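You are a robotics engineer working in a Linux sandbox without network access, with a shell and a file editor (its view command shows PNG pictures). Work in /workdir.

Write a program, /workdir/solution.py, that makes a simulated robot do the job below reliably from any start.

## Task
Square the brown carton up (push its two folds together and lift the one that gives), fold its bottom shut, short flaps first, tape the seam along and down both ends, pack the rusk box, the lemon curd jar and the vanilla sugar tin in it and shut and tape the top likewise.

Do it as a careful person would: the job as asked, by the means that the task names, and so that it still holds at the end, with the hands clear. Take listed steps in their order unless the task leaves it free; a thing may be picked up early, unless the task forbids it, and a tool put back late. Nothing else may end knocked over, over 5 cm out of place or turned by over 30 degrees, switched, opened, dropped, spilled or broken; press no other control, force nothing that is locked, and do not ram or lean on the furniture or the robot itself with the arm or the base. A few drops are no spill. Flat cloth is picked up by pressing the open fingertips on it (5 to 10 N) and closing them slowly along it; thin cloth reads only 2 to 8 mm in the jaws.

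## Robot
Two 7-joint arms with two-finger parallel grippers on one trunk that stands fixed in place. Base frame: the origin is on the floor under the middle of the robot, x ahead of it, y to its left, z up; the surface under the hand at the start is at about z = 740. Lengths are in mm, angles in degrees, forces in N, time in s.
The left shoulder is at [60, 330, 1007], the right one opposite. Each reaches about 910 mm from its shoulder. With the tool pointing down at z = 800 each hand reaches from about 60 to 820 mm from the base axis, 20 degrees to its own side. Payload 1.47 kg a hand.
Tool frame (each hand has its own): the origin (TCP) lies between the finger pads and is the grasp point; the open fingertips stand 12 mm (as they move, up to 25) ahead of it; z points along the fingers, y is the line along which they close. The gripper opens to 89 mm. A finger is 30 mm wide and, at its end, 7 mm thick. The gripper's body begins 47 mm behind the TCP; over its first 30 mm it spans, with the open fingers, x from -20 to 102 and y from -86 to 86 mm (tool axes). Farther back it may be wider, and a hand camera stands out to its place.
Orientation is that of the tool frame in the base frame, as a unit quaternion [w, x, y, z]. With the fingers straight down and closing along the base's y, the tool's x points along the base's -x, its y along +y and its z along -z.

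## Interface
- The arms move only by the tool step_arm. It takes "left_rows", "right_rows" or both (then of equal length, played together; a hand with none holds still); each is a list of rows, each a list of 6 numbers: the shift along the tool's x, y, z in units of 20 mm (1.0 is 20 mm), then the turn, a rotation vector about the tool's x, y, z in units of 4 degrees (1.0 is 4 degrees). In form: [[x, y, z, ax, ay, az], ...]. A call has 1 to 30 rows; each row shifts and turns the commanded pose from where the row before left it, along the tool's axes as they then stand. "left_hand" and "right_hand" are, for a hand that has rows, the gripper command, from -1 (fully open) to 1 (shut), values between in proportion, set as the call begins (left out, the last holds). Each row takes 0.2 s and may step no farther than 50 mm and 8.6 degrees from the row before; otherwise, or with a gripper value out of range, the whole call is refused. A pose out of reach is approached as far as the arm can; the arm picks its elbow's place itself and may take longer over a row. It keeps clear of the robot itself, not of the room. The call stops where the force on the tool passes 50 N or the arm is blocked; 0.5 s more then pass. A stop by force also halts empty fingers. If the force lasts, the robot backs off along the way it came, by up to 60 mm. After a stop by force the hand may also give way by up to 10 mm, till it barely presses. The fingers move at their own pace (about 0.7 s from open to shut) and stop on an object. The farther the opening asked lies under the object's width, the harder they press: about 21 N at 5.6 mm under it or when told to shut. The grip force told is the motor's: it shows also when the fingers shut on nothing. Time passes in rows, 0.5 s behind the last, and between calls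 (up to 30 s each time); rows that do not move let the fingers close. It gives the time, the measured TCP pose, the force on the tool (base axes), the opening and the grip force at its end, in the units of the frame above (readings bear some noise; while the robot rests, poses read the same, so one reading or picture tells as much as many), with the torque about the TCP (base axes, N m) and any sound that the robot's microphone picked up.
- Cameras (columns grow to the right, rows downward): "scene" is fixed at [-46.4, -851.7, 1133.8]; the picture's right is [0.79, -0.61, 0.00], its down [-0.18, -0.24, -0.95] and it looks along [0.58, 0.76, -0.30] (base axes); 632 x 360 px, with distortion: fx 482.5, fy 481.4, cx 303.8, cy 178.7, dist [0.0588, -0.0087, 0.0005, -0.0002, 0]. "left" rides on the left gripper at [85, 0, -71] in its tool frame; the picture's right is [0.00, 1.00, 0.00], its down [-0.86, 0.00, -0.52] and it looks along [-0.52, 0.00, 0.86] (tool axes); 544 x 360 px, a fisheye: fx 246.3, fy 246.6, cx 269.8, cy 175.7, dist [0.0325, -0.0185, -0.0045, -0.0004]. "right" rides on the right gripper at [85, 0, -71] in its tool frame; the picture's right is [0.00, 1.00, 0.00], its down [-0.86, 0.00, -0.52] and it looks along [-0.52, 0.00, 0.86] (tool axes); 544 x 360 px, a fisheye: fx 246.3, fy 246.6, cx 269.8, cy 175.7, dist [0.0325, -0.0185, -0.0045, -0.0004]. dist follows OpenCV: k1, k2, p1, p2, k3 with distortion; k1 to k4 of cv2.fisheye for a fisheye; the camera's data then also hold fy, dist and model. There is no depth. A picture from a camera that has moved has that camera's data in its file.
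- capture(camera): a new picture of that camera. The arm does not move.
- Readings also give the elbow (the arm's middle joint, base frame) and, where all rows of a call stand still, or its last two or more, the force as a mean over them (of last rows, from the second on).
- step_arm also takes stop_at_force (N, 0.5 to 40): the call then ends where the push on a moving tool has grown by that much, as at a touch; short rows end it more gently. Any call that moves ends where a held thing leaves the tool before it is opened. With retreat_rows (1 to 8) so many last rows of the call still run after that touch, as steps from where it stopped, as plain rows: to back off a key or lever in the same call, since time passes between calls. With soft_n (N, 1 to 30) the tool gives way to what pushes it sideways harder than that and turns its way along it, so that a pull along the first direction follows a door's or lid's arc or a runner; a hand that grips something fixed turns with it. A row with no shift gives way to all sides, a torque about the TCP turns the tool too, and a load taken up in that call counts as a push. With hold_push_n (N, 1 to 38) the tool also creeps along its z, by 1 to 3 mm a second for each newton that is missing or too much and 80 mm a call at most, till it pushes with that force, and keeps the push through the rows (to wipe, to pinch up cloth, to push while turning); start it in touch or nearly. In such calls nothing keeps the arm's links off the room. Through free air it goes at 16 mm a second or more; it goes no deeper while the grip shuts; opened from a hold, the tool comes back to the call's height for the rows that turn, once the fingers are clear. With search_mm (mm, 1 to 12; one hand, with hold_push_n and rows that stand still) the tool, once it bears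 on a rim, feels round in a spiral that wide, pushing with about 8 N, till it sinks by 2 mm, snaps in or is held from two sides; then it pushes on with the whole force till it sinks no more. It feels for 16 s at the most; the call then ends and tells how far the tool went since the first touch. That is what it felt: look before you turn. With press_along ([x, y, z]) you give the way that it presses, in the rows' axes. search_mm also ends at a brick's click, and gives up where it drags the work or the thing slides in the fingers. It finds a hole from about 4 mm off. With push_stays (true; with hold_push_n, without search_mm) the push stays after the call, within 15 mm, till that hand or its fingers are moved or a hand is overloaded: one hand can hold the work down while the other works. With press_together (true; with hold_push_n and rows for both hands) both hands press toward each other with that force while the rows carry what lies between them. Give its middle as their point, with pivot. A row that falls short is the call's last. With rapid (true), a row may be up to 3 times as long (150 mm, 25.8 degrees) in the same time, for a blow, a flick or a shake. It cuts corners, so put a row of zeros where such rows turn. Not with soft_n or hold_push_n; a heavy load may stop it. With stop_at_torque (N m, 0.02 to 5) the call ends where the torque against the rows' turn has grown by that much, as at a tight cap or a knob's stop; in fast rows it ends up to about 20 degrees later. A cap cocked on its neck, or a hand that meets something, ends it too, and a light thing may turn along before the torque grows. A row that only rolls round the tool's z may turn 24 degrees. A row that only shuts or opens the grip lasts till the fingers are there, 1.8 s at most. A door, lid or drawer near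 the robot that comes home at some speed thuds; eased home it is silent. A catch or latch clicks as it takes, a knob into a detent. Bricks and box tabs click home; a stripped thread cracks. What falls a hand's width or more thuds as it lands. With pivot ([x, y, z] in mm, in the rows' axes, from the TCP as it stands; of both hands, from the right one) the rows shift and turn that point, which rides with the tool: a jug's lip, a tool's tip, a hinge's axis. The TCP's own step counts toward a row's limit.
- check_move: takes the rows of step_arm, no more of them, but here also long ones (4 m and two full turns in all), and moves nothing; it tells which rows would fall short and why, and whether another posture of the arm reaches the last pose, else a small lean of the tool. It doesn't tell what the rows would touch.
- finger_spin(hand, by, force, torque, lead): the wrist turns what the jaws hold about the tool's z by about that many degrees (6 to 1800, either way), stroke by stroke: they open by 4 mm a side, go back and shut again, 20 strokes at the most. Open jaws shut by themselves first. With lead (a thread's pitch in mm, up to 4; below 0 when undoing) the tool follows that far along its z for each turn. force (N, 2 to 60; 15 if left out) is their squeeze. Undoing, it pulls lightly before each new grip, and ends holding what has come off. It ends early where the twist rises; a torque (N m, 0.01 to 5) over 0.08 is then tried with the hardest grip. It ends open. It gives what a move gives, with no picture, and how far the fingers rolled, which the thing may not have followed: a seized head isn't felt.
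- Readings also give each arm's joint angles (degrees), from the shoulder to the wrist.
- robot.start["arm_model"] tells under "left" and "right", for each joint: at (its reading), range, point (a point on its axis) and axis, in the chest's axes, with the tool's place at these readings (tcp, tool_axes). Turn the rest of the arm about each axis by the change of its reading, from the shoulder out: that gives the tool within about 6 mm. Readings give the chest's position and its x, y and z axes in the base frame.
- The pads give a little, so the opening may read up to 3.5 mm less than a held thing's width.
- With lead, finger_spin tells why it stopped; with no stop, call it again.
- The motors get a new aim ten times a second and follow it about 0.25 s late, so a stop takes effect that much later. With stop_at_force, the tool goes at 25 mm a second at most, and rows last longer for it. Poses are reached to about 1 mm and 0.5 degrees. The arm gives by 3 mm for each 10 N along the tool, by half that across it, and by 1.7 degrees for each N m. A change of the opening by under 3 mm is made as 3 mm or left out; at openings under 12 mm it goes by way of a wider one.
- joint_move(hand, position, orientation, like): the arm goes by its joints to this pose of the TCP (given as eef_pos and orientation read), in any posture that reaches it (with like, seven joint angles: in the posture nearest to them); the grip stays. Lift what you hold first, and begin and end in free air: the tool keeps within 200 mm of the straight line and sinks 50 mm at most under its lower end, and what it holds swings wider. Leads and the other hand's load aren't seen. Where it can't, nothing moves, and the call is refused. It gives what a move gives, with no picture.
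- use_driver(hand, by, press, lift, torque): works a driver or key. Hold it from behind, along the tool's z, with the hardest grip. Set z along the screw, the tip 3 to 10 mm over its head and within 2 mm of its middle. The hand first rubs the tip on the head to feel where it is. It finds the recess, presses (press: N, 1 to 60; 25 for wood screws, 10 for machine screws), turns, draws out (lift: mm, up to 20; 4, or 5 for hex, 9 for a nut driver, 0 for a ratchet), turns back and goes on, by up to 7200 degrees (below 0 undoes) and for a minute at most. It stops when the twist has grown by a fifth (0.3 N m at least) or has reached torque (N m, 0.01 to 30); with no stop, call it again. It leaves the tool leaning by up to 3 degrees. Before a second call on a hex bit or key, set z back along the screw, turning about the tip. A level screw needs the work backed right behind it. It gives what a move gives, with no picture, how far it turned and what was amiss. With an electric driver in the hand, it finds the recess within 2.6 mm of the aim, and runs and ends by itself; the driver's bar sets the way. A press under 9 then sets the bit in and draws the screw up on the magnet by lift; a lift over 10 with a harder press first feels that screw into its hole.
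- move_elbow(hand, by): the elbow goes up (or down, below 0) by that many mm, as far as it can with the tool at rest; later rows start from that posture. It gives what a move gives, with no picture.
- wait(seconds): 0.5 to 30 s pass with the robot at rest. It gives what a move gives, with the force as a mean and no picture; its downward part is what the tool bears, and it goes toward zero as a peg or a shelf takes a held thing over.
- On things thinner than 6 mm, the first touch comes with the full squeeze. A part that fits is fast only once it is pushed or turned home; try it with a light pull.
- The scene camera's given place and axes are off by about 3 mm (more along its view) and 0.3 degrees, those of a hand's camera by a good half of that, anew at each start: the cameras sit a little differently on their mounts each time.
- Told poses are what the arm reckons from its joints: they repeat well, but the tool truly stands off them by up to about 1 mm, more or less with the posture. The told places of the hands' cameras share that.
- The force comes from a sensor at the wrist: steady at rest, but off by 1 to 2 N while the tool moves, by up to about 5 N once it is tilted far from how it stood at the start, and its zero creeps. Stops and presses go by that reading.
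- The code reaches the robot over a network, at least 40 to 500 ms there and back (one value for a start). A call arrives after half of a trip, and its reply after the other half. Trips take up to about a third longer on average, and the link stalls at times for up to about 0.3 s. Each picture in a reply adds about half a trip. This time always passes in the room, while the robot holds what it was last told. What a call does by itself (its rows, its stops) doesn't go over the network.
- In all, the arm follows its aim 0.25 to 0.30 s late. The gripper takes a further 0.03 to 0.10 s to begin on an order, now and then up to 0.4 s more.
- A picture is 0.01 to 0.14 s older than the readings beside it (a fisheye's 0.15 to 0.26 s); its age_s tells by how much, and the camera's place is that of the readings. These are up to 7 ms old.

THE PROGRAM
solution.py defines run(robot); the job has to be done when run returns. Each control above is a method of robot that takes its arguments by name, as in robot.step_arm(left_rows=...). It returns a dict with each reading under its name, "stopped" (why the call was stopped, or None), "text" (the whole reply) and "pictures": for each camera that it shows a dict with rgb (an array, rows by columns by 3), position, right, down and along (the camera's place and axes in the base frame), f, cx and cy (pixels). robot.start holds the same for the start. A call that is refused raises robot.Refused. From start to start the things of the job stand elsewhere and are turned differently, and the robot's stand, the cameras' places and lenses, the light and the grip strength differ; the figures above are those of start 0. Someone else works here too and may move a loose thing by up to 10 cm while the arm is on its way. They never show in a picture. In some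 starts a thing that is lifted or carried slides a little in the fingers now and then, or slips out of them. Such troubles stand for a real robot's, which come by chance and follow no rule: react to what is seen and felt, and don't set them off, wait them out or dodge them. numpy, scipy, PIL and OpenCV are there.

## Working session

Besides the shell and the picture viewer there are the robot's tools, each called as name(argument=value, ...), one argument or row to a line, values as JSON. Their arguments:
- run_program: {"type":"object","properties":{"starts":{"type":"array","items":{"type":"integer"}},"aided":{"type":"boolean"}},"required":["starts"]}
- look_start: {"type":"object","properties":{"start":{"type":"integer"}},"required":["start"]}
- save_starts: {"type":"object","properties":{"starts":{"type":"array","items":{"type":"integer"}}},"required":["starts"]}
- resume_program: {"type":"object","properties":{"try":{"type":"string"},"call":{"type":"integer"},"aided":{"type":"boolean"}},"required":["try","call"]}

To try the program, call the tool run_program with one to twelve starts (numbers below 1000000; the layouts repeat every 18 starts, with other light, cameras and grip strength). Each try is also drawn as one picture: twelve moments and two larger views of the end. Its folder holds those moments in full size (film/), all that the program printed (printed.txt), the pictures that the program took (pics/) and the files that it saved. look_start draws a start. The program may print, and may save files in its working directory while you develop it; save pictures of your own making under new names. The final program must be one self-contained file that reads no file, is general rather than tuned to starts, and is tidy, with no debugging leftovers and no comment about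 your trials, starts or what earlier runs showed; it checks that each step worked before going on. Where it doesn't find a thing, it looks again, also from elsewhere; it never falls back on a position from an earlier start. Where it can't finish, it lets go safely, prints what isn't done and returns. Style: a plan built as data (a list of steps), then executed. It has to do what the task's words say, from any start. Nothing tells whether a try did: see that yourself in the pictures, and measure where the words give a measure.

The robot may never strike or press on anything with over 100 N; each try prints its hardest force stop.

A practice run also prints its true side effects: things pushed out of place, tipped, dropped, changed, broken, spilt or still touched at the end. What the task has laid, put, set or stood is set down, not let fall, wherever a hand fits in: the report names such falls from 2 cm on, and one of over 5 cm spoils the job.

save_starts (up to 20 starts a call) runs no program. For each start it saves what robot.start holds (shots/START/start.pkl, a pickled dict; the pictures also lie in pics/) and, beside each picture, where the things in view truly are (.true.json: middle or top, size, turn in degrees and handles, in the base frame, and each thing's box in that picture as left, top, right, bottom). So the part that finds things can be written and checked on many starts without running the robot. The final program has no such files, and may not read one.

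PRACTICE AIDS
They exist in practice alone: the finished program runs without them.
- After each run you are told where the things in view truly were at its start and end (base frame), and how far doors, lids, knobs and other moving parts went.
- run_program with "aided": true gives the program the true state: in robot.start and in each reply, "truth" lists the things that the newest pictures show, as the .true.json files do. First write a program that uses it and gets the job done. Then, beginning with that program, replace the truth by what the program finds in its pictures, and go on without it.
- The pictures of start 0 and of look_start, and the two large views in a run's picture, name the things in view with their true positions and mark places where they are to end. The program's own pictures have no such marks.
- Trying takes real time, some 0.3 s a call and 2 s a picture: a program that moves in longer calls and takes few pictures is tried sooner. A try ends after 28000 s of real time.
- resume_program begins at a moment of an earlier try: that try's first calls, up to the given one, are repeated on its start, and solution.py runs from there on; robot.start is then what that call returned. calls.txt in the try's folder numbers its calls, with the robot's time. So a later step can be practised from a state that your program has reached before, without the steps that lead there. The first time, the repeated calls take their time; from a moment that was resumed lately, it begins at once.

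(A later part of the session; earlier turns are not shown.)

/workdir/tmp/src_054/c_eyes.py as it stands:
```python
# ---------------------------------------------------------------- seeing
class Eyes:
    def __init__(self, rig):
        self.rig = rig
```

```bash
cd /workdir && cat src/e_plan.py && cat runs/087_start3003/printed.txt && echo ---- && cat runs/087_start3005/printed.txt && cat lg.sh && cat tmp/pp.py
```

```text
# ---------------------------------------------------------------- the plan

# A step: what it is for, the method that does it, its arguments, and by how many steps to go on after each failure.
Step = collections.namedtuple('Step', 'what action arguments fallback', defaults=((), (0,)))
TRIES = 5


def shut_and_tape(side, short_peak, jammed):
    return [
        Step(f'fold the short {side} flaps', Job.fold_short_flaps, (short_peak,), jammed),
        Step('have the tape gun at hand', Job.park_gun),
        Step(f'fold the long {side} flaps', Job.fold_long_flaps),
        Step(f'tape the {side} seam and both ends', Job.lay_tape, fallback=(-2,)),
        Step('put the tape gun down', Job.leave_tape, fallback=(1,)),
        Step('have the tape gun out of the way', Job.park_gun),
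        Step(f'check the tape on the {side}', Job.check_tape, fallback=(0, -4))]


PLAN = [
    Step('find the things', Job.survey),
    Step('move the tape gun out of the way', Job.park_gun),
    Step('slide the flat carton to where there is room', Job.slide_flat),
    Step('square the carton up', Job.square_up, fallback=(-1,)),
    Step('stand the carton bottom up', Job.roll,
         ('squared', 'open', ON_FLAPS, (0, 0), (0, 38), (26, 52), (32, 45))),
    *shut_and_tape('bottom', 145, (0,)),
    Step('lay the carton on its side', Job.roll,
         ('shut', 'on its side', FACE, (40, -10), (-38, 0), (36, 47), (32, 20))),
    Step('stand the carton on its bottom', Job.roll,
         ('on its side', 'open', ON_BOTTOM, (0, 0), (-29, 38), (49, 50), (38, 50))),
    Step('spread the long top flaps', Job.spread_long_flaps),
    *[Step(f'pack the {name}', Job.pack, (name,)) for name in GOODS],
    Step('raise the long top flaps', Job.raise_long_flaps),
    *shut_and_tape('top', 122, (-1, 0)),
    Step('put the tape gun back', Job.return_gun),
    Step('take the hands clear', Job.withdraw, HANDS)]


def execute(job, plan, refusal, index=0):
    """Works through the steps. Returns those that are left undone."""
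    failures = collections.Counter()
    while index < len(plan):
        step = plan[index]
        try:
            step.action(job, *step.arguments)
            index += 1
        except (Trouble, refusal) as trouble:
            print(f'Could not {step.what}: {trouble}.')
            onward = step.fallback[failures[index] % len(step.fallback)]
            failures[index] += 1
            for _ in range(3):
                try:
                    job.let_go()
                    break
                except (Trouble, refusal) as further:
                    print(f'While letting go: {further}.')
            if failures[index] >= TRIES:
                return plan[index:]
            index += onward
    return []


def run(robot):
    undone = execute(Job(robot), PLAN, robot.Refused)
    if undone:
        print('Not done: ' + '; '.join(step.what for step in undone) + '.')
    else:
        print('The carton is packed, shut and taped.')
Could not fold the long top flaps: the left hand does not find the carton.
Could not fold the long top flaps: the left hand does not find the carton.
Could not fold the long top flaps: the left hand does not find the carton.
The carton is packed, shut and taped.
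----
Could not pack the vanilla sugar tin: the right hand lost what it held.
Could not pack the vanilla sugar tin: the vanilla sugar tin is nowhere to be seen.
Could not pack the vanilla sugar tin: the vanilla sugar tin is nowhere to be seen.
Could not pack the vanilla sugar tin: the vanilla sugar tin is nowhere to be seen.
Could not pack the vanilla sugar tin: the vanilla sugar tin is nowhere to be seen.
Not done: pack the vanilla sugar tin; raise the long top flaps; fold the short top flaps; have the tape gun at hand; fold the long top flaps; tape the top seam and both ends; put the tape gun down; have the tape gun out of the way; check the tape on the top; put the tape gun back; take the hands clear.
#!/bin/bash
# lg.sh run_start K0 K1 [q] : log of executed steps k0..k1
f=$(ls -d /workdir/runs/$1*|head -1)/log.txt
if [ -n "$4" ]; then sed -n "/== step [0-9]* k$2 /,/== step [0-9]* k$3 /p" $f | sed 's/  */ /g; s/\[ /[/g' | cut -c1-200; else sed -n "/== step [0-9]* k$2 /,/== step [0-9]* k$3 /p" $f | sed 's/q\[[^]]*\]//g; s/stopped in row/S/; s/\.0,/,/g; s/  */ /g; s/\[ /[/g; s/ t[0-9]* step/ s/' | cut -c1-150; fi
import sys
from PIL import Image,ImageDraw
def pp(run,ns,cols=4,w=408):
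    h=w*360//544;o=Image.new('RGB',(w*cols,h*((len(ns)+cols-1)//cols)))
    for k,n in enumerate(ns):
        n=n if '_' in str(n) else f'{int(n):03d}_right'
        im=Image.open(f'/workdir/runs/{run}/pics/{n}.png').convert('RGB').resize((w,h));ImageDraw.Draw(im).text((4,4),n,fill='yellow');o.paste(im,(k%cols*w,k//cols*h))
    o.save('/workdir/tmp/v.png')
pp(sys.argv[1],sys.argv[2:])
```

```bash
cd /workdir && sed -n 290,468p src/d_job.py
```

```text
        return [between(first, last, s) @ self.in_hand for s in np.linspace(0, 1, 7)] + [self.roller(240, 35, 10, 150)]

    # ---- squaring up

    def slide_flat(self):
        rig = self.rig
        goal = frame(450, self.clear_of_goods(450, -90, HALF_U + 150, min(-130., self.flat[1, 3] - 15)), TABLE, -90)

        def hands(carton, height):
            return {hand: carton @ touching(downward(np.zeros(3), 90, lean, 180), [0, 0, tip_length(0)], [u, 0, height])
                    for hand, u, lean in (('left', -60, 20), ('right', 205, 0))}
        for _ in range(3):
            fit = self.see_carton(self.flat, 'flat', *['half open'] * (self.opened > 0))
            self.flat, self.opened = fit.pose, fit.figures.get('angle', 0)
            way, angle = gap(self.flat, goal)
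            if self.opened > 10 or way < 18 and angle < 6:
                return
            rig.travel(880, **hands(self.flat, 30), grips={'left': 0, 'right': 0})
            rig.move(**hands(self.flat, 2), speed=6, rest=1)
            aside = shift(0, -25, 0)
            stations = [hands(T, 2) for T in (aside @ self.flat, aside @ goal, goal)]
            rig.move(**{hand: [s[hand] for s in stations] for hand in HANDS}, speed=10, swing=2)
            rig.move(**hands(goal, 60), speed=15)
            rig.move(left=shift(0, 130, 100) @ rig.aim['left'])
            self.flat = goal
        raise Trouble('the flat carton does not slide to where there is room')

    def square_up(self):
        rig, C = self.rig, self.flat
        tip = tip_length(60)

        def stop(u, lean, z=None):
            z = 30 * sin(lean) - 0.7 + 0.2 * (lean - 4) if z is None else z
            return C @ shift(u, 0, z) @ turn(Y, -lean) @ pose([-15, 0, tip], -Z, -X)

        def prop(angle, push=1.5):
            return stop(-HALF_U + 40 * cos(angle) - CARD * sin(angle) + push, max(10, angle - 63),
                        CARD + 40 * sin(angle) + CARD * cos(angle))

        def lifter(u, z, overhang):
            return C @ shift(u, 0, z) @ turn(Y, -overhang) @ pose([15, 0, tip - 10], -Z, -X)

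        def presser(angle, lean, inward=0., down=0.):
            u, z = HALF_U + 1.5 + 2 * HALF_V * cos(angle), CARD + 2.5 + 2 * HALF_V * sin(angle)
            return C @ shift(u - inward, 0, z - down) @ turn(Y, lean) @ pose([0, 0, tip], -Z, -X)

        def fold(angle):
            return HALF_U + 2 * HALF_V * cos(angle) + CARD * sin(angle), CARD + 2 + 2 * HALF_V * sin(angle)

        def backing(angle, push=0.):
            return stop(-HALF_U + push - CARD * sin(angle), np.interp(angle, [55, 76], [4, 14]))

        def opening(angle):
            share = np.interp(angle, [9, 16, 32], [1, 0.55, 0.1])
            u, z = fold(angle)
            return backing(angle, 25 * share), lifter(u - 16 * share, z, np.interp(angle, [10, 40], [12, 0]))

        def overfolding(angle):
            push = np.interp(angle, [32, 60, 68, 77, 90, 100, 130], [4, 2, 2.5, 6, 8, 7, 3])
            way = np.interp(angle, [60, 77], [angle / 2, 90])
            lean = np.interp(angle, [30, 62, 82, 100], [60, 50, 15, 0])
            return presser(angle, lean, push * cos(way), push * sin(way))

        def both(pairs, **how):
            rig.move([pair[0] for pair in pairs], [pair[1] for pair in pairs], **how)

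        def push_open():
            rig.travel(860, raised(stop(-118, 4), 3), lifter(268, 11, 12), grips={'left': 60, 'right': 60}, speed=30)
            rig.move(left=stop(-116, 4), speed=2)
            both([opening(2)], speed=2.5, rest=1)
            require(rig.force('right')[1] < -10, 'the folds of the carton are not between the hands')
            both([opening(a) for a in steps(2, 16, 1.8)], speed=2.5)
            both([opening(a) for a in steps(16, 34, 3.6)], speed=10, rest=2)
            if np.linalg.norm(rig.force('right')) > 9:
                both([opening(a) for a in steps(34, 2, 4)] + [(stop(-118, 4), lifter(268, 11, 12))], speed=8)
                raise Trouble('the carton did not open')
            self.opened = 33
            both([opening(a) for a in steps(34, 76, 6)], speed=10, rest=SET_ROWS)
            both([(backing(a, 1), lifter(*fold(a), 0)) for a in steps(76, 14, 5)], speed=10)
            both([(backing(14, -2), lifter(285, 50, 0)), (backing(14, -2), lifter(280, 130, 0))], speed=20)

        if self.opened > 10:
            rig.travel(950, backing(14, -8), presser(self.opened + 12, 20), grips={'left': 60, 'right': 60}, speed=30)
        else:
            push_open()
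        above = self.opened + 12
        both([(backing(14), presser(above, 20))], speed=20)
        rig.move(right=[presser(a, np.interp(a, [14, 45], [35, 20])) for a in steps(above, 14, 5)], speed=12)
        both([(backing(14, 2.5), overfolding(14))], speed=6, swing=5)
        both([(backing(a, 2.5), overfolding(a)) for a in steps(14, 77, 4)]
             + [(prop(a), overfolding(a)) for a in steps(77, 92, 3)], speed=8, rest=2)
        require(rig.force('right')[2] > 5, 'the fingers lost the fold of the carton')
        rig.move(left=[prop(92, -8), raised(prop(92, -25), 50), raised(prop(92, -140), 170)], speed=25)
        rig.move(right=[overfolding(a) for a in steps(92, 132, 4)], speed=9)
        for peak in range(136, 152, 3):
            rig.move(right=overfolding(peak), speed=4, rest=2)
            if rig.force('right')[2] > 9:
                break
        require(rig.force('right')[2] > 3, 'the fingers lost the fold of the carton')
        rig.move(right=[overfolding(a) for a in (*[peak] * SET_ROWS, *steps(peak, 92, 4))], speed=9)
        rig.move(right=raised(rig.aim['right'], 20), speed=3)
        self.box = C @ shift(-10, 0, FACE)
        self.find_box('squared')

    # ---- turning the carton over

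    def carry(self, end, corners, contact, stance):
        """Takes the carton between both hands, by its end walls, and sets it down with its frame at end."""
        rig, start = self.rig, self.box

        def hands(carton, off):
            poses = {}
            for hand, side in SIDE.items():
                slope, wrist = stance[hand]
                T = pose(np.zeros(3), [-side * cos(slope), 0, -sin(slope)], -Z)
                T = touching(T, [-15, 0, tip_length(45)], [side * (END + off), 0, 0])
                poses[hand] = carton @ shift(0, *contact) @ turn(X, wrist) @ T
            return poses

        def squeeze(carton):
            return (rig.force('right') - rig.force('left')) @ carton[:3, 0] / 2

        def lifted(s):
            T = between(start, end, s)
            return raised(T, TABLE + 10 - at(T, corners)[:, 2].min())

        rig.travel(start[2, 3] + corners[:, 2].max() + 60, **hands(start, 32), grips={'left': 45, 'right': 45})
        rig.tuck_elbow('left', 8)
        rig.move(**hands(start, 18), speed=12, rest=2)
        free, off = squeeze(start), -4.
        for _ in range(5):
            rig.move(**hands(start, off), speed=3, rest=2)
            missing = 8 - (squeeze(start) - free)
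            if abs(missing) < 1.2:
                break
            off -= float(np.clip(missing * 0.7, -3, 3))
        require(abs(missing) < 3, 'the carton is not between the hands')
        path = [hands(lifted(s), off) for s in np.linspace(0, 1, 16)]
        rig.move(**{hand: [p[hand] for p in path] for hand in HANDS}, speed=16, swing=6, rest=2)
        rig.move(**hands(raised(end, -0.5), off), speed=4, rest=1)
        rig.move(**{hand: [T, raised(T, 60)] for hand, T in hands(end, 22).items()}, speed=15)

    def roll(self, state, result, height, offset, contact, left, right):
        """Rolls the carton a quarter turn away from the robot; its middle ends that high and that far off its spot.

        contact is the point (v, z) of the end walls that the hands take; left and right give their slope and roll."""
        self.find_box(state)
        start, goal = self.box, shift(*offset, height) @ self.spot
        self.carry(goal @ turn(X, -90), box_corners(*EXTENT[state]), contact, {'left': left, 'right': right})
        self.box = goal
        try:
            self.find_box(result)
        except Trouble:
            self.box = start
            raise

    # ---- flaps

    def fold_short_flaps(self, peak):
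        rig = self.rig
        F = self.place_box('open', 'shorts in').pose

        def tip(side, angle, off):
            T = downward(np.zeros(3), 90 - 90 * side, np.interp(angle, [110, 150], [15, 6]), 90 - 90 * side)
            hinge = np.array([side * HALF_U, 0, SHORT_HINGE])
            return on_flap(T, hinge, side * X, angle, np.interp(angle, [110, 165], [52, 42]), off)

        def tips(angles, off=0.):
            return {hand: [F @ tip(side, a, off) for a in angles] for hand, side in SIDE.items()}
        start = tips([0], 14)
        rig.travel(F[2, 3] + ON_FLAPS + 45, start['left'][0], start['right'][0], grips={'left': 0, 'right': 0})
        require(not rig.move(**tips([0, 10, 20]), speed=9, stop_at_force=15), 'a short flap is jammed')
        rig.move(**tips([*steps(20, peak, 8), *[peak] * SET_ROWS, *steps(peak, 55, 10)]), speed=9)
        rig.move(**{hand: shift(F[:3, :3] @ [SIDE[hand] * 45, 0, 80]) @ rig.aim[hand] for hand in HANDS}, speed=20)
        angles = self.find_box('shorts in', 'open').figures
        require(min(angles.get(side, 0) for side in HANDS) > 48 and gap(F, self.box)[0] < 35,
                'a short flap is not folded in')

    def fold_long_flaps(self):
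```

```bash
cd /workdir && cat src/b_rig.py && ls runs/087_start3003 runs/087_start3003/pics | tr '\n' ' ' && head -5 runs/087_start3003/calls.txt | cut -c1-250; wc -l runs/087_start3003/calls.txt
```

```text
# ---------------------------------------------------------------- the robot

HAND_BALLS = np.array([[0, 0, 0, 30], [0, 45, -45, 40], [0, -45, -45, 40], [5, 0, -90, 55], [-45, 0, -100, 28],
                       [90, 0, -82, 28], [0, 0, -150, 52], [0, 0, -210, 52], [0, 0, -275, 70]], float)


REST_JOINTS = np.array([22., -20., 4., 127., 2., 73., 25.])


def resting(hand, height=1030.):
    return downward([400, -500 * SIDE[hand], height], 0)


def strain(hand, T):
    """How far a pose lies beyond what the arm reaches with ease; below zero within that."""
    reach = at(T, WRIST) - SHOULDER[hand]
    twist = abs(wrap(yaw_of(T) - bearing(reach)))
    return max(np.linalg.norm(reach) - 690, 270 - np.linalg.norm(reach), 3 * (twist - 148))


def in_reach(hand, T, most=700.):
    """T, drawn in towards the shoulder at its height if the arm would have to stretch for it."""
    reach = at(T, WRIST) - SHOULDER[hand]
    spare = np.sqrt(max(most ** 2 - reach[2] ** 2, 0)) - np.linalg.norm(reach[:2])
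    return shift(unit(reach * [1, 1, 0]) * min(spare, 0)) @ T


class Rig:
    """Moves the hands along poses and keeps track of what they were last told."""

    def __init__(self, robot):
        self.robot = robot
        self.reading = robot.start
        self.aim = {hand: self.tool(hand) for hand in HANDS}
        self.holds = {}

    def tool(self, hand):
        w, x, y, z = self.reading[hand + '_orientation']
        T = shift(self.reading[hand + '_eef_pos'])
        T[:3, :3] = Rotation.from_quat([x, y, z, w]).as_matrix()
        return T

    def force(self, hand):
        return np.array(self.reading[hand + '_force'])

    def torque(self, hand):
        return np.array(self.reading[hand + '_ft_torque'])

    def width(self, hand):
        return self.reading[hand + '_width']

    def joints(self, hand):
        return np.array(self.reading[hand + '_joint angles'])

    def picture(self, camera):
        self.reading = self.robot.wait(seconds=0.5)
        return self.robot.capture(camera=camera)['pictures'][camera]

    def call(self, **arguments):
        self.reading = self.robot.step_arm(**arguments)

    @staticmethod
    def rows(start, path):
        rows = []
        for T in path:
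            step, start = inv(start) @ T, T
            spin = Rotation.from_matrix(step[:3, :3]).as_rotvec(degrees=True)
            rows.append([float(n) for n in (*(step[:3, 3] / 20), *(spin / 4))])
        return rows

    def play(self, paths, grips, **options):
        """Runs the paths, a pose a row. Tells whether they ended early at a touch."""
        count, done, restarts = len(next(iter(paths.values()))), 0, 0
        while done < count:
            arguments = dict(options)
            for hand, path in paths.items():
                arguments[hand + '_rows'] = self.rows(self.aim[hand], path[done:done + 30])
                if hand in grips:
                    arguments[hand + '_hand'] = float(np.clip(1 - grips[hand] / 44.4, -1, 1))
            self.call(**arguments)
            before = dict(self.aim)
            self.aim.update({hand: path[done:done + 30][-1] for hand, path in paths.items()})
            why = self.reading['stopped']
            for hand, width in list(self.holds.items()):
                if self.width(hand) < width - 3.5:
                    del self.holds[hand]
                    self.settle(*HANDS)
                    raise Dropped(f'the {hand} hand lost what it held')
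            if why:
                self.aim = {hand: self.tool(hand) for hand in HANDS}
                if 'left the tool' in why and restarts < 8:
                    restarts += 1
                    done = self.rejoin(paths, done, why)
                    continue
                if 'stop_at_force' in options and 'left the tool' not in why:
                    return True
                raise Trouble(why)
            for hand in paths:
                way, angle = gap(self.aim[hand], self.tool(hand))
                if (way > 6 + 0.015 * gap(before[hand], self.aim[hand])[0] + 0.8 * np.linalg.norm(self.force(hand))
                        or angle > 3 + 3 * np.linalg.norm(self.torque(hand))):
                    self.settle(*paths)
                    raise Trouble(f'the {hand} hand fell short by {way:.0f} mm and {angle:.0f} degrees')
            done += 30
        return False

    def rejoin(self, paths, done, why):
        """The row to go on from after a call ended because the fingers came free of something."""
        count = len(next(iter(paths.values())))
        told = re.search(r'row (\d+)', why)
        row = min(done + (int(told.group(1)) if told else 30), count - 1)

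        def distance(k):
            return sum(way + 3 * angle for way, angle in (gap(self.aim[h], paths[h][k]) for h in paths))
        return min(range(max(done, row - 4), row + 1), key=distance)

    def paths(self, goals, speed, swing):
        """Rows that take the hands through their poses in step, by at most speed mm and swing degrees each."""
        ways = {hand: [self.aim[hand]] + (goal if isinstance(goal, list) else [goal]) for hand, goal in goals.items()}
        longest = max(len(way) for way in ways.values())
        paths = {hand: [] for hand in ways}
        for way in ways.values():
            way += [way[-1]] * (longest - len(way))
        for k in range(longest - 1):
            gaps = [gap(way[k], way[k + 1]) for way in ways.values()]
            count = max(1, int(np.ceil(max(max(d / speed, a / swing) for d, a in gaps) - 1e-6)))
            for hand, way in ways.items():
                paths[hand] += [between(way[k], way[k + 1], (i + 1) / count) for i in range(count)]
        return paths

    def move(self, left=None, right=None, speed=35., swing=7., rest=0, grips=None, **options):
        """Moves each hand to a pose or through a list of poses, and lets it stand for rest rows."""
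        paths = self.paths({hand: goal for hand, goal in zip(HANDS, (left, right)) if goal is not None}, speed, swing)
        return self.play({hand: path + path[-1:] * rest for hand, path in paths.items()}, grips or {}, **options)

    def grip(self, **widths):
        self.move(**{hand: self.aim[hand] for hand in widths}, grips=widths)

    def take(self, hand, width, opening, name):
        self.grip(**{hand: opening})
        if abs(self.width(hand) - width) > 4:
            self.release(hand, min(88, max(width, self.width(hand)) + 15))
            raise Trouble(f'the fingers missed the {name}')
        self.holds[hand] = self.width(hand)

    def release(self, hand, width):
        self.holds.pop(hand, None)
        self.call(**{hand + '_rows': [[0.] * 6], hand + '_hand': 1 - width / 44.4})
        self.settle(hand)

    def settle(self, *hands):
        """Takes hands that touch nothing as being where they were told to be."""
        for hand in hands:
            self.aim[hand] = self.tool(hand)

    def route(self, hand, goal, height, detour):
        """Poses that lead up and, at the given height, across to above the goal, sparing the wrist's last joint.

        The hand does its turning that far out to its own side."""
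        def split(T):
            axis = np.cross(-Z, T[:3, 2])
            tilt = axis / (np.linalg.norm(axis) + 1e-9) * np.arccos(np.clip(-T[2, 2], -1, 1))
            heading = bearing(Rotation.from_rotvec(-tilt).apply(T[:3, 0]))
            outward = bearing(at(T, 0, 0, -200) - SHOULDER[hand])
            return tilt, outward, wrap(heading - outward)

        start = self.aim[hand]
        (tilt0, out0, twist0), (tilt1, out1, twist1) = split(start), split(goal)
        read = -SIDE[hand] * self.joints(hand)[6]
        twist0 = read + wrap(twist0 - read)
        p0, p1 = (np.array([*T[:2, 3], max(T[2, 3], height)]) for T in (start, goal))
        poses = [shift(p0 - start[:3, 3]) @ start]
        for s in np.linspace(0, 1, 7)[0 if detour else 1:]:
            heading = out0 + twist0 + s * (wrap(out1 - out0) + twist1 - twist0)
            T = downward(p0 + s * (p1 - p0) - SIDE[hand] * detour * Y, heading)
            T[:3, :3] = Rotation.from_rotvec(tilt0 + s * (tilt1 - tilt0)).as_matrix() @ T[:3, :3]
            poses.append(T)
        poses += [shift(p1 - goal[:3, 3]) @ goal] * bool(detour)
        return [in_reach(hand, T) for T in poses]

    def room(self, paths):
        """The distance between the two hands at each row of the paths."""
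        count = len(next(iter(paths.values())))
        left, right = (np.array([at(T, HAND_BALLS[:, :3]) for T in paths.get(hand, [self.aim[hand]] * count)])
                       for hand in HANDS)
        apart = np.linalg.norm(left[:, :, None] - right[:, None], axis=-1)
        return (apart - HAND_BALLS[:, 3] - HAND_BALLS[:, 3:]).min((1, 2))

    def tuck_elbow(self, hand, most=18.):
        """Lifts an elbow that has drifted to one side."""
        along = unit(at(self.tool(hand), WRIST) - SHOULDER[hand])
        up = unit(Z - along * along[2])
        elbow = np.array(self.reading[hand + '_elbow']) - SHOULDER[hand]
        if hand not in self.holds and along[2] < 0.9 and abs(bearing([elbow @ up, elbow @ np.cross(up, along)])) > most:
            self.reading = self.robot.move_elbow(hand=hand, by=250)

    def untangle(self, hand):
        """Gives an arm its usual posture back once its shoulder or wrist has wound round."""
        joints, goal = self.joints(hand), resting(hand, 1120)
        if hand not in self.holds and (joints[5] < -20 or (abs(joints[::2]) > [115, 115, 170, 170]).any()):
            with contextlib.suppress(Trouble):
                self.cross({hand: goal}, 1030, {}, 45)
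            x, y, z, w = Rotation.from_matrix(goal[:3, :3]).as_quat().tolist()
            like = REST_JOINTS * (-SIDE[hand]) ** np.arange(1, 8)
            self.reading = self.robot.joint_move(hand=hand, position=goal[:3, 3].tolist(), orientation=[w, x, y, z],
                                                 like=like.tolist())
            self.settle(hand)

    def cross(self, goals, height, grips, speed):
        """Takes the hands to above their goals, each round the other."""
        options = [self.paths({hand: self.route(hand, goals[hand], height, detour) for hand in goals}, speed, 8.4)
                   for detour in (0, 60, 120, 180)]
        paths = min(options, key=lambda option: (np.maximum(15 - self.room(option), 0) ** 2).sum() // 100)
        at_ends = self.room({hand: [self.aim[hand], goal] for hand, goal in goals.items()}).min()
        require(self.room(paths).min() > min(5, at_ends - 8), "the hands are in each other's way")
        self.play(paths, grips)

    def travel(self, height, left=None, right=None, grips=None, speed=45.):
        """Takes the hands through free air at that height, and gently down from there."""
        goals = {hand: goal for hand, goal in zip(HANDS, (left, right)) if goal is not None}
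        for hand in goals:
            self.untangle(hand)
        self.cross(goals, height, grips or {}, speed)
        for hand in goals:
            self.tuck_elbow(hand)
        if any(gap(self.aim[hand], goal)[0] > 0.5 for hand, goal in goals.items()):
            self.approach(**goals)
        self.settle(*goals)

    def approach(self, **goals):
        """Moves to where nothing should be met, slowly enough to stop if something is."""
        require(not self.move(**goals, speed=10, stop_at_force=9), 'a hand met something on its way')


runs/087_start3003: calls.txt film film.png pics printed.txt solution.py  runs/087_start3003/pics: 000_left.json 000_left.png 000_right.json 000_right.png 000_scene.json 000_scene.png 004_left.json 004_left.png 006_left.json 006_left.png 009_left.json 009_left.png 013_right.json 013_right.png 016_right.json 016_right.png 022_right.json 022_right.png 027_right.json 027_right.png 033_right.json 033_right.png 044_right.json 044_right.png 057_right.json 057_right.png 093_right.json 093_right.png 096_right.json 096_right.png 111_right.json 111_right.png 114_right.json 114_right.png 126_right.json 126_right.png 129_right.json 129_right.png 150_right.json 150_right.png 155_right.json 155_right.png 162_right.json 162_right.png 167_right.json 167_right.png 171_right.json 171_right.png 197_right.json 197_right.png 208_right.json 208_right.png 213_left.json 213_left.png 215_right.json 215_right.png 219_right.json 219_right.png 234_right.json 234_right.png 237_right.json 237_right.png 251_right.json 251_right.png 254_right.json 254_right.png 267_right.json 267_right.png 271_right.json 271_right.png 277_left.json 277_left.png 281_left.json 281_left.png 295_right.json 295_right.png 297_right.json 297_right.png 303_left.json 303_left.png 309_right.json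 309_right.png 322_right.json 322_right.png 324_right.json 324_right.png 329_left.json 329_left.png 335_right.json 335_right.png 348_right.json 348_right.png 350_right.json 350_right.png 362_right.json 362_right.png 364_right.json 364_right.png 374_right.json 374_right.png 377_right.json 377_right.png 400_right.json 400_right.png 422_right.json 422_right.png 425_right.json 425_right.png 429_right.json 429_right.png 452_right.json 452_right.png 455_right.json 455_right.png 458_right.json 458_right.png 461_right.json 461_right.png 464_right.json 464_right.png 482_right.json 482_right.png 486_right.json 486_right.png 492_right.json 492_right.png 496_right.json 496_right.png 501_right.json 501_right.png 524_right.json 524_right.png 534_right.json 534_right.png 538_left.json 538_left.png 540_right.json 540_right.png 544_right.json 544_right.png 548_right.json 548_right.png 1 5.8 s step_arm
2 7.1 s wait
3 7.5 s capture
4 9.8 s wait
5 10.2 s capture
495 runs/087_start3003/calls.txt
```

```bash
cd /workdir && python tmp/pp.py 087_start3003 362 364 374 377 400 422 425 429 452 455 464 482 && sed -n 315,450p runs/087_start3003/calls.txt | awk '{printf "%s:%s:%s  ", $1,$2,substr($4,1,4)}'
```

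```text
315:852.0:step  316:859.0:step  317:861.0:step  318:862.9:step  319:864.6:step  320:868.7:step  321:870.0:wait  322:870.4:capt  323:874.0:step  324:875.3:wait  325:875.6:capt  326:885.4:step  327:888.5:step  328:891.8:step  329:894.9:step  330:896.5:step  331:898.0:step  332:899.5:step  333:901.0:step  334:902.5:step  335:903.9:step  336:905.4:step  337:906.9:step  338:908.3:step  339:909.8:step  340:911.3:step  341:912.7:step  342:915.2:step  343:921.3:step  344:924.8:step  345:928.6:step  346:930.0:wait  347:930.3:capt  348:938.2:step  349:941.5:step  350:944.8:step  351:946.5:step  352:947.9:step  353:949.4:step  354:950.9:step  355:952.3:step  356:953.8:step  357:955.3:step  358:956.8:step  359:958.2:step  360:959.7:step  361:961.2:step  362:962.7:step  363:965.2:step  364:971.1:step  365:974.6:step  366:978.5:step  367:979.8:wait  368:980.1:capt  369:984.4:step  370:985.8:wait  371:986.1:capt  372:990.5:step  373:991.9:wait  374:992.2:capt  375:1000.0:step  376:1003.3:step  377:1006.6:step  378:1008.3:step  379:1009.8:step  380:1011.2:step  381:1012.7:step  382:1014.2:step  383:1015.7:step  384:1017.1:step  385:1018.6:step  386:1020.1:step  387:1021.6:step  388:1023.1:step  389:1024.5:step  390:1027.0:step  391:1032.9:step  392:1036.4:step  393:1040.1:step  394:1041.5:move  395:1042.8:wait  396:1043.2:capt  397:1047.5:step  398:1048.8:wait  399:1049.1:capt  400:1053.5:step  401:1054.9:wait  402:1055.2:capt  403:1059.6:step  404:1061.0:wait  405:1061.3:capt  406:1068.5:step  407:1069.9:wait  408:1070.2:capt  409:1078.3:step  410:1081.6:step  411:1084.9:step  412:1086.6:step  413:1088.1:step  414:1089.5:step  415:1096.4:step  416:1097.7:step  417:1099.6:step  418:1102.0:step  419:1104.8:step  420:1110.5:step  421:1115.6:step  422:1117.9:step  423:1120.7:step  424:1122.1:wait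  425:1122.4:capt  426:1126.5:step  427:1128.8:step  428:1130.2:wait  429:1130.5:capt  430:1133.8:step  431:1138.5:step  432:1141.8:step  433:1143.0:step  434:1144.4:wait  435:1144.7:capt  436:1147.4:step  437:1153.4:step  438:1154.7:wait  439:1155.1:capt  440:1160.8:step  441:1163.4:step  442:1164.8:wait  443:1165.1:capt  444:1167.8:step  445:1169.5:step  446:1171.1:step  447:1172.6:step  448:1178.9:step  449:1180.4:step  450:1181.9:step  
```

View /workdir/tmp/v.png

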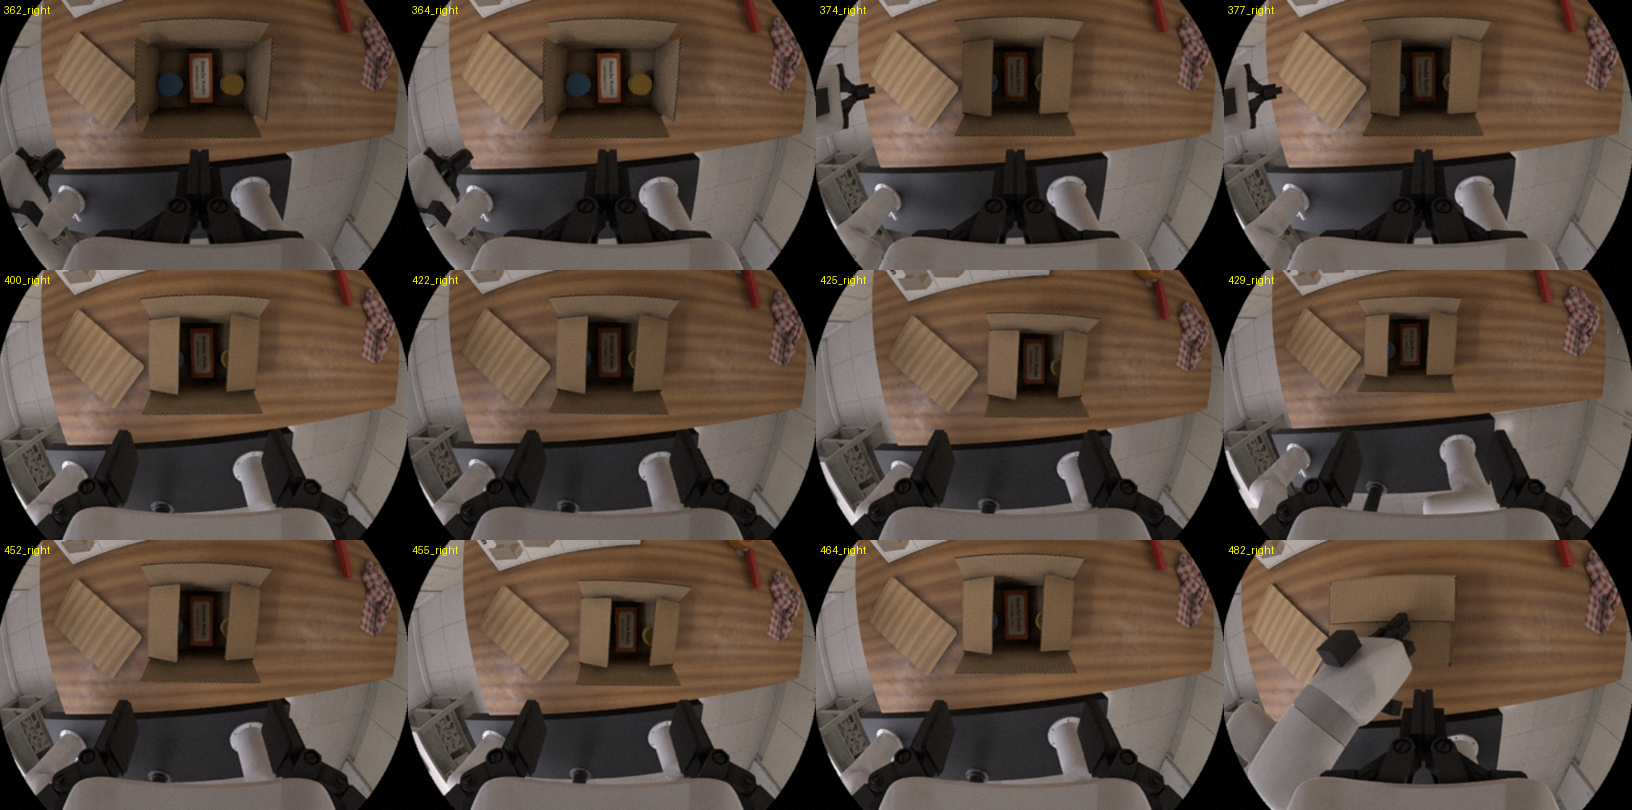

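```bash
cd /workdir && cat src/c_eyes.py
```

```text
# ---------------------------------------------------------------- outlines

# colours as log(red / green) and log(green / blue) against white, how far they may stray, and how much glare pales them
BROWN, RED, GOLD = (0.25, 0.40, 0.36, 0), (0.78, 0.12, 0.32, 0), (0.17, 0.72, 0.30, 0.75)
BLUE, WHITE, ORANGE = (-0.45, -0.32, 0.36, 0.5), (0.05, 0.10, 0.20, 0), (0.52, 0.45, 0.24, 0)
AMBER = (0.34, 0.58, 0.5, 0)
HUE, WOOD_HUE = np.float32([1, -0.6]), 0.06
LIDS = {'lemon curd jar': (25., GOLD), 'vanilla sugar tin': (28., BLUE)}
SAMPLES = (np.arange(3) + 0.5) / 3


def line(a, b, outward, colour, piece=36.):
    """An edge in short pieces of three points, each with the way out of the thing and the colour within."""
    count = max(1, round(np.linalg.norm(np.subtract(b, a)) / piece))
    share = (np.arange(count)[:, None] + SAMPLES)[..., None] / count
    points = a + share * np.subtract(b, a)
    return np.concatenate([points, np.broadcast_to([*outward, *colour], (count, 3, 7))], axis=-1)


def arc(middle, radius, colour, first=0., last=360., count=12):
    angles = first + (last - first) * (np.arange(count)[:, None] + SAMPLES) / count
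    outward = np.stack([cos(angles), sin(angles), 0 * angles], axis=-1)
    return np.concatenate([middle + radius * outward, outward, np.broadcast_to(colour, (count, 3, 4))], axis=-1)


def rectangle(left, right, near, far, z, colour, piece=36., skew=0.):
    def corner(u, v):
        return u + v * sin(skew), v, z
    return [line(corner(left, v), corner(right, v), side * Y, colour, piece) for v, side in ((near, -1), (far, 1))] + [
        line(corner(u, near), corner(u, far), side * X, colour, piece) for u, side in ((left, -1), (right, 1))]


def flat_outline(angle=2.):
    """The carton lying on its front wall, its side walls raised by the angle."""
    left, z = -HALF_U + 2 * HALF_V * cos(angle), 3 + 2 * HALF_V * sin(angle)
    right = left + 2 * HALF_U
    edges = [line((u, -ON_FLAPS, h), (u, ON_FLAPS, h), side * X, BROWN, 42)
             for u, h, side in ((-HALF_U, 5, -1), (right + 2, z - 2, 1))]
    for side in (-1, 1):
        v = side * ON_FLAPS
        edges += [line((-HALF_U, v, 5), (left, v, z), side * Y, BROWN, 48),
                  line((left, v, z), (right, v, z), side * Y, BROWN, 44)]
        edges += [line((left - 3 * way, side * 55, z), (left - 3 * way, v, z), way * X, BROWN, 24) for way in (-1, 1)]
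    return edges


def lying_outline(far):
    return rectangle(-HALF_U - 1, HALF_U + 1, -ON_FLAPS, far - 1, FACE, BROWN)


def shut_outline(skew=0.):
    return rectangle(-HALF_U, HALF_U, -FACE + 1.5, FACE - 1.5, ON_BOTTOM, BROWN, 26, skew)


def on_long_flap(side, angle, radius, u, skew):
    return (u + side * HALF_V * sin(skew), side * (HALF_V - radius * sin(angle) + CARD * max(0, cos(2 * angle))),
            LONG_HINGE + radius * cos(angle))


def long_flap_outline(side, angle, skew=0.):
    """The tip and the two ends of an upper long flap."""
    def edge(first, last, outward):
        return line(on_long_flap(side, angle, *first, skew), on_long_flap(side, angle, *last, skew), outward, BROWN)
    return [edge((FLAP, -HALF_U), (FLAP, HALF_U), (-side if angle > 25 else side) * Y)] + [
        edge((0, end * HALF_U), (FLAP, end * HALF_U), end * X) for end in (-1, 1)]


def open_outline(skew=0., left=0., right=0., long=0., uneven=0.):
    """The upper flaps of an upright carton, folded in by the given angles."""
    def on_short(side, radius, v):
        angle = left if side < 0 else right
        return (side * (HALF_U - radius * sin(angle) + CARD * cos(angle)) + v * sin(skew), v,
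                SHORT_HINGE + radius * cos(angle) + CARD * sin(angle))
    shorts_in, edges = max(left, right) > 30, []
    for side in (-1, 1):
        angle = long + side * uneven
        edges += long_flap_outline(side, angle, skew)[:3 if abs(long) > 25 or shorts_in else 1]
        if abs(long) > 25:
            hinge = [on_long_flap(side, angle, 0, u, skew) for u in (-HALF_U, HALF_U)]
            edges.append(line(*hinge, np.sign(long) * side * Y, BROWN))
        if long > 25:
            continue
        tip = [on_short(side, FLAP, v) for v in (-HALF_V, HALF_V)]
        edges.append(line(*tip, (-side if shorts_in else side) * X, BROWN, 30))
        if shorts_in:
            hinge = [(side * END + v * sin(skew), v, SHORT_HINGE) for v in (-HALF_V, HALF_V)]
            edges.append(line(*hinge, side * X, BROWN))
            edges += [line(on_short(side, 0, v * 74), on_short(side, FLAP, v * 74), v * Y, BROWN) for v in (-1, 1)]
    return edges


def tape_outline(end, aside=0.):
    """The edges of the tape down one end wall (end is -1 or 1) or along the seam (0)."""
    ends = [(end * END, ON_BOTTOM - depth) for depth in (10, 46)] if end else [(u, ON_BOTTOM) for u in (-96, 96)]
    return [line(*[(u, aside + side * TAPE_WIDTH / 2, z) for u, z in ends], side * Y, AMBER, 12) for side in (-1, 1)]


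def placed(T, edges):
    return [np.concatenate([at(T, edge[..., :3]), edge[..., 3:]], axis=-1) for edge in edges]


def gun_outline(side):
    """The tape gun with its open side up (1), its plate up (-1), or on edge, resting on its roll and handle (0)."""
    near, far = (side * HANDLE[1] + way * HANDLE_WIDTH / 2 for way in (-1, 1))
    if side > 0:
        return [arc(HUB + 26 * Z, HUB_RADIUS, RED)] + rectangle(-295, -165, near, far, 14, RED, 22)
    if side < 0:
        plate = [line((-183, -18, 26), (-183, -75, 26), -X, WHITE, 14),
                 line((-183, -75, 26), (-80, -75, 26), -Y, WHITE), line((-183, -18, 26), (-80, -9, 26), Y, WHITE),
                 arc(HUB * [1, -1, 1] + 22 * Z, HUB_RADIUS, RED, -145, -35, 4)]
        return placed(shift(0, 0, 8) @ turn(Y, -4), plate + rectangle(-295, -186, near, far, 14, RED, 22)[:3])
    roll = [line((-140, y, 62), (-72, y, 62), np.sign(y) * Y, AMBER, 18) for y in (-24, 24)]
    roll.append(line((-160, -24, 25), (-160, 24, 25), -X, AMBER, 16))
    return roll + placed(shift(HUB[0], 0, 24.5) @ turn(Y, -21), rectangle(-189, -59, -15.5, 15.5, 36, RED, 22)[:3])


def good_outline(name):
    length, width, height = GOODS[name]
    if name in LIDS:
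        return [arc(height * Z, *LIDS[name])]
    return (rectangle(-length / 2, length / 2, -width / 2, width / 2, height, ORANGE, 26)
            + rectangle(-46, 46, -18.5, 18.5, height, WHITE, 20))


# A thing to look for: its outline, the outline's own figures (first value and range), the point to look at,
# how far it may be turned from where it is expected, and the share of the outline that has to show.
Sought = collections.namedtuple('Sought', 'name outline figures middle swing least')
Fit = collections.namedtuple('Fit', 'name pose figures score')

SKEW, UNEVEN, RIM = {'skew': (0, 5)}, {'uneven': (0, 5)}, (0, 0, ON_FLAPS - 10)
CARTON = {sought.name: sought for sought in (
    Sought('flat', flat_outline, {}, (75, 0, 90), 40, 0.36),
    Sought('half open', flat_outline, {'angle': (38, 32)}, (75, 0, 110), 24, 0.42),
    Sought('squared', functools.partial(lying_outline, ON_FLAPS), {}, (0, 0, FACE + 40), 24, 0.42),
    Sought('on its side', functools.partial(lying_outline, ON_BOTTOM), {}, (0, -35, FACE), 24, 0.42),
    Sought('open', open_outline, {'skew': (0, 10), 'long': (-4, 14)}, RIM, 24, 0.42),
    Sought('spread', open_outline, {**SKEW, 'long': (-52, 14), **UNEVEN}, (0, 0, ON_FLAPS), 24, 0.37),
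    Sought('shorts in', open_outline, {'left': (72, 24), 'right': (72, 24), **SKEW, 'long': (0, 10), **UNEVEN},
           RIM, 24, 0.45),
    Sought('ajar', open_outline, {'long': (54, 16), **UNEVEN, **SKEW}, RIM, 24, 0.37),
    Sought('held shut', shut_outline, SKEW, (70, 10, ON_BOTTOM), 8, 0.33),
    Sought('shut', shut_outline, SKEW, (0, 0, ON_BOTTOM), 24, 0.42))}
GUN = {side: Sought(name, functools.partial(gun_outline, side), {}, (x, side * HANDLE[1], 14), 180, 0.6)
       for side, x, name in ((1, -190, 'tape gun'), (-1, -200, 'upturned tape gun'), (0, -222, 'tape gun on edge'))}
WARES = {name: Sought(name, functools.partial(good_outline, name), {}, (0, 0, size[2]),
                      0 if name in LIDS else 90, 0.55) for name, size in GOODS.items()}
LEAST_INSIDE = {'rusk box': 0.38, 'lemon curd jar': 0.62, 'vanilla sugar tin': 0.42}
TAPE = {end: Sought('tape', functools.partial(tape_outline, end), {'aside': (0, 18)}, (0, 0, 0), 0, 0.3)
        for end in (-1, 0, 1)}


# ---------------------------------------------------------------- seeing

class View:
    """A picture of a hand's camera, in which outlines are sought."""

    def __init__(self, picture, opening):
        self.picture = picture
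        self.axes = np.column_stack([picture[axis] for axis in ('right', 'down', 'along')]).astype(np.float32)
        rgb = picture['rgb'].astype(np.float32)
        white = np.log(np.median(rgb[-22:-4, 170:-170], axis=(0, 1)) + 2)
        rows, columns = np.indices(rgb.shape[:2]) - np.array([picture['cy'], picture['cx']])[:, None, None]
        beside = np.clip(1.2 * (abs(columns) - opening - 26), 0, 90)
        free = (rows < np.where(abs(columns) < opening - 10, 135, 20 + beside)) & (np.hypot(rows, columns) < 262)
        self.layers = {}
        for blur in (1, 1.5, 2.5):
            r, g, b = np.moveaxis(np.log(cv2.GaussianBlur(rgb, (0, 0), blur) + 2) - white, -1, 0)
            self.layers[blur] = np.dstack([(r + g + b) / 3, r - g, g - b, free]).astype(np.float32)

    def sample(self, points, blur):
        """Brightness, two colour ratios and a share of being in view, at each of the points."""
        x, y, z = np.moveaxis((points - self.picture['position']).astype(np.float32) @ self.axes, -1, 0)
        aside = np.hypot(x, y) + 1e-6
        angle = np.minimum(np.arctan2(aside, z), 1.4)
        scale = angle * np.polyval(np.float32([*self.picture['dist'][3::-1], 1]), angle * angle) / aside
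        columns = np.float32(self.picture['cx'] + self.picture['f'] * x * scale).reshape(len(points), -1)
        rows = np.float32(self.picture['cy'] + self.picture['fy'] * y * scale).reshape(len(points), -1)
        return cv2.remap(self.layers[blur], columns, rows, cv2.INTER_LINEAR).reshape(*x.shape, 4)

    @staticmethod
    def stray(seen, colour):
        """How far the sampled colours lie from the expected ones, in units of what is allowed."""
        glare = colour[..., 3:] * np.clip((seen[..., :1] + 0.3) / 1.1, 0, 1)
        return np.linalg.norm(seen[..., 1:3] - colour[..., :2] * (1 - glare), axis=-1) / colour[..., 2]

    def support(self, pieces, base, places, span, blur):
        """For each place (x, y, yaw in the frame base) and each piece, how well the picture shows that edge."""
        c, s = cos(places[:, 2]), sin(places[:, 2])
        turns = base[:3, :3] @ np.moveaxis([[c, -s, 0 * c], [s, c, 0 * c], [0 * c, 0 * c, 1 + 0 * c]], -1, 0)
        origins = at(base, places * [1, 1, 0])
        sides = np.stack([pieces[..., :3] + way * span * pieces[..., 3:6] for way in (-1, 1)])
        points = sides.reshape(-1, 3) @ np.swapaxes(turns, 1, 2) + origins[:, None]
        seen = self.sample(points, blur).reshape(len(places), 2, -1, 3, 4).mean(3)
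        inside, outside, colour = seen[:, 0], seen[:, 1], pieces[:, 0, 6:]
        step = outside - inside
        hue = (step[..., 1:3] @ HUE) * np.sign(WOOD_HUE - colour[:, :2] @ HUE)
        contrast = (step[..., 0] / 0.35) ** 2 + (step[..., 2] / 0.15) ** 2 + (np.maximum(hue, 0) / 0.03) ** 2
        doubt = self.stray(inside, colour) ** 4 + (np.minimum(hue, 0) / 0.035) ** 2
        return contrast / (contrast + 1) / (1 + doubt) * (np.minimum(inside[..., 3], outside[..., 3]) > 0.99)

    def find(self, sought, guess, reach, swing):
        """The best fit of the thing within reach mm and swing degrees of the guess; of equals, the nearer one."""
        middle = np.array([*sought.middle[:2], 0])
        base = guess @ shift(middle)

        def outline(figures):
            return np.concatenate(sought.outline(**figures)) - np.pad(middle, (0, 7))

        figures = {name: first for name, (first, _) in sought.figures.items()}
        pieces = outline(figures)
        notch = 450 / np.linalg.norm(pieces[..., :2], axis=-1).max()
        shifts, turns = (step * np.arange(-int(far / step), int(far / step) + 1)
                         for far, step in ((reach, 6.), (swing, notch)))
        places = np.stack(np.meshgrid(shifts, shifts, turns, indexing='ij'), axis=-1)
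        scores, likely, colour = np.zeros(places.shape[:3]), np.ones(places.shape[:2], bool), pieces[-1, 0, 6:]
        if reach and tuple(colour) != BROWN:
            seen = self.sample(at(base, places[:, :, 0] * [1, 1, 0] + sought.middle[2] * Z), 2.5)
            likely = self.stray(seen, colour) < 1.3
        for row in np.flatnonzero(likely.any(1)):
            tried = places[row, likely[row]].reshape(-1, 3)
            scores[row, likely[row]] = self.support(pieces, base, tried, 5, 2.5).mean(1).reshape(-1, len(turns))
        peaks = (scores == ndimage.maximum_filter(scores, 3)) & (scores > 0)
        seeds = [np.zeros(3), *places[peaks][np.argsort(-scores[peaks])[:5]]]
        strides = np.array([2.5, 2.5, notch / 3 * (swing > 0)]) * (reach > 0)
        moves = np.array(list(itertools.product((0, -1, 1), repeat=3))) * strides
        fits = [self.refine(outline, sought.figures, base, seed, moves) for seed in seeds]
        place, figures, score = max(fits, key=lambda fit: fit[2] + 0.04 * (np.hypot(*fit[0][:2]) < 25))
        return Fit(sought.name, base @ frame(*place[:2], 0, place[2]) @ shift(-middle), figures, score)

    def unbroken(self, strip, place):
        """How well the strip shows where it shows least, by the better of its two edges."""
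        edges = strip.outline(**self.find(strip, place, 0, 0).figures)
        return np.maximum(*[self.support(edge, place, np.zeros((1, 3)), 3, 1.5) for edge in edges]).min()

    def red_disc(self, radius, normal):
        """The middle of the red disc ahead of the fingers, judged by its place and size in the picture."""
        picture, patches = self.picture, ndimage.label(self.layers[1.5][:150, :, 1:3] @ HUE > 0.35)[0]
        pixels = np.argwhere(patches == 1 + np.bincount(patches.ravel(), minlength=2)[1:].argmax())
        require(len(pixels) > 3000, 'the hub of the tape gun is not seen')
        aside = (pixels.mean(0)[::-1] - [picture['cx'], picture['cy']]) / picture['f']
        angle = np.linalg.norm(aside)
        ray = self.axes @ [*aside * np.sinc(angle / np.pi), np.cos(angle)]
        return picture['position'] + ray * picture['f'] * radius * np.sqrt(np.pi * abs(ray @ normal) / len(pixels))

    def refine(self, outline, ranges, base, place, moves):
        figures = {name: first for name, (first, _) in ranges.items()}
        for share, span, blur in ((1, 4, 2.5), (0.5, 3, 1.5), (0.25, 2, 1), (0.1, 2, 1)):
            for name, (_, spread) in ranges.items():
                values = figures[name] + share ** 1.5 * spread * np.linspace(-1, 1, 11)
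                figures = max(({**figures, name: value} for value in values),
                              key=lambda option: self.support(outline(option), base, place[None], span, blur).mean())
            pieces = outline(figures)
            for _ in range(4):
                places = place + share * moves
                place = places[self.support(pieces, base, places, span, blur).mean(1).argmax()]
        return place, figures, float(self.support(pieces, base, place[None], 3, 1.5).mean())


class Eyes:
    """Takes the hands' cameras to where things can be seen from above."""

    STATIONS = {'left': [(440, 130), (430, 380), (600, 100)], 'right': [(450, -330), (450, -600), (680, -420)]}

    def __init__(self, rig):
        self.rig = rig
        self.last = None

    @staticmethod
    def above(point, heading=0., height=300.):
        return touching(downward(np.zeros(3), heading, 14, heading + 180), CAMERA, point + height * Z)

    def over(self, station):
        return self.above(np.array([*station, TABLE]), 0, 430)

    def look(self, hand, tool=None):
        if tool is not None:
            tool = in_reach(hand, tool, 690)
            if max(gap(tool, self.rig.aim[hand])) > 6:
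                self.rig.travel(max(tool[2, 3], 1030), **{hand: tool})
        self.last = View(self.rig.picture(hand), self.rig.width(hand))
        return self.last

    @staticmethod
    def best(view, options, guess, reach):
        """The option that shows best, and by how much it does what it has to."""
        for most in (24, 180):
            fits = [(view.find(sought, guess, reach, min(most, sought.swing)), sought) for sought in options]
            fit, sought = max(fits, key=lambda pair: pair[0].score / pair[1].least)
            if fit.score >= sought.least or sought.swing <= most:
                break
        return fit, sought, fit.score / sought.least

    def follow(self, hand, options, guess, heading=0., height=300.):
        """Looks down on where a thing is expected, goes after it if it lies elsewhere, and looks again if in doubt."""
        sought, offsets = options[0], [(0, 0, 0), (25, 40, 40), (-25, -40, 80)]
        for _ in range(5):
            x, y, z = offsets[0]
            point = at(guess, sought.middle) + [x, y, 0]
            view = self.look(hand, self.above(point, heading, height + z))
            fit, likeliest, sureness = self.best(view, options, guess, 130)
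            near = np.linalg.norm((at(fit.pose, likeliest.middle) - point)[:2]) < 40 + np.hypot(x, y)
            if near and sureness >= 1:
                return fit
            if sureness >= 0.7 and not near:
                guess, sought = fit.pose, likeliest
            elif not (offsets := offsets[1:]):
                break
        return None

    def search(self, hands, options, level, yaw):
        """Looks over the table for a thing that lies at that level."""
        for hand in hands:
            for station in self.STATIONS[hand]:
                guess = frame(*station, level, yaw) @ shift(*-np.array(options[0].middle[:2]), 0)
                fit, _, sureness = self.best(self.look(hand, self.over(station)), options, guess, 290)
                if 0.6 <= sureness < 1:
                    fit = self.follow(hand, options, fit.pose)
                if sureness >= 0.6 and fit:
                    return fit
        return None
```

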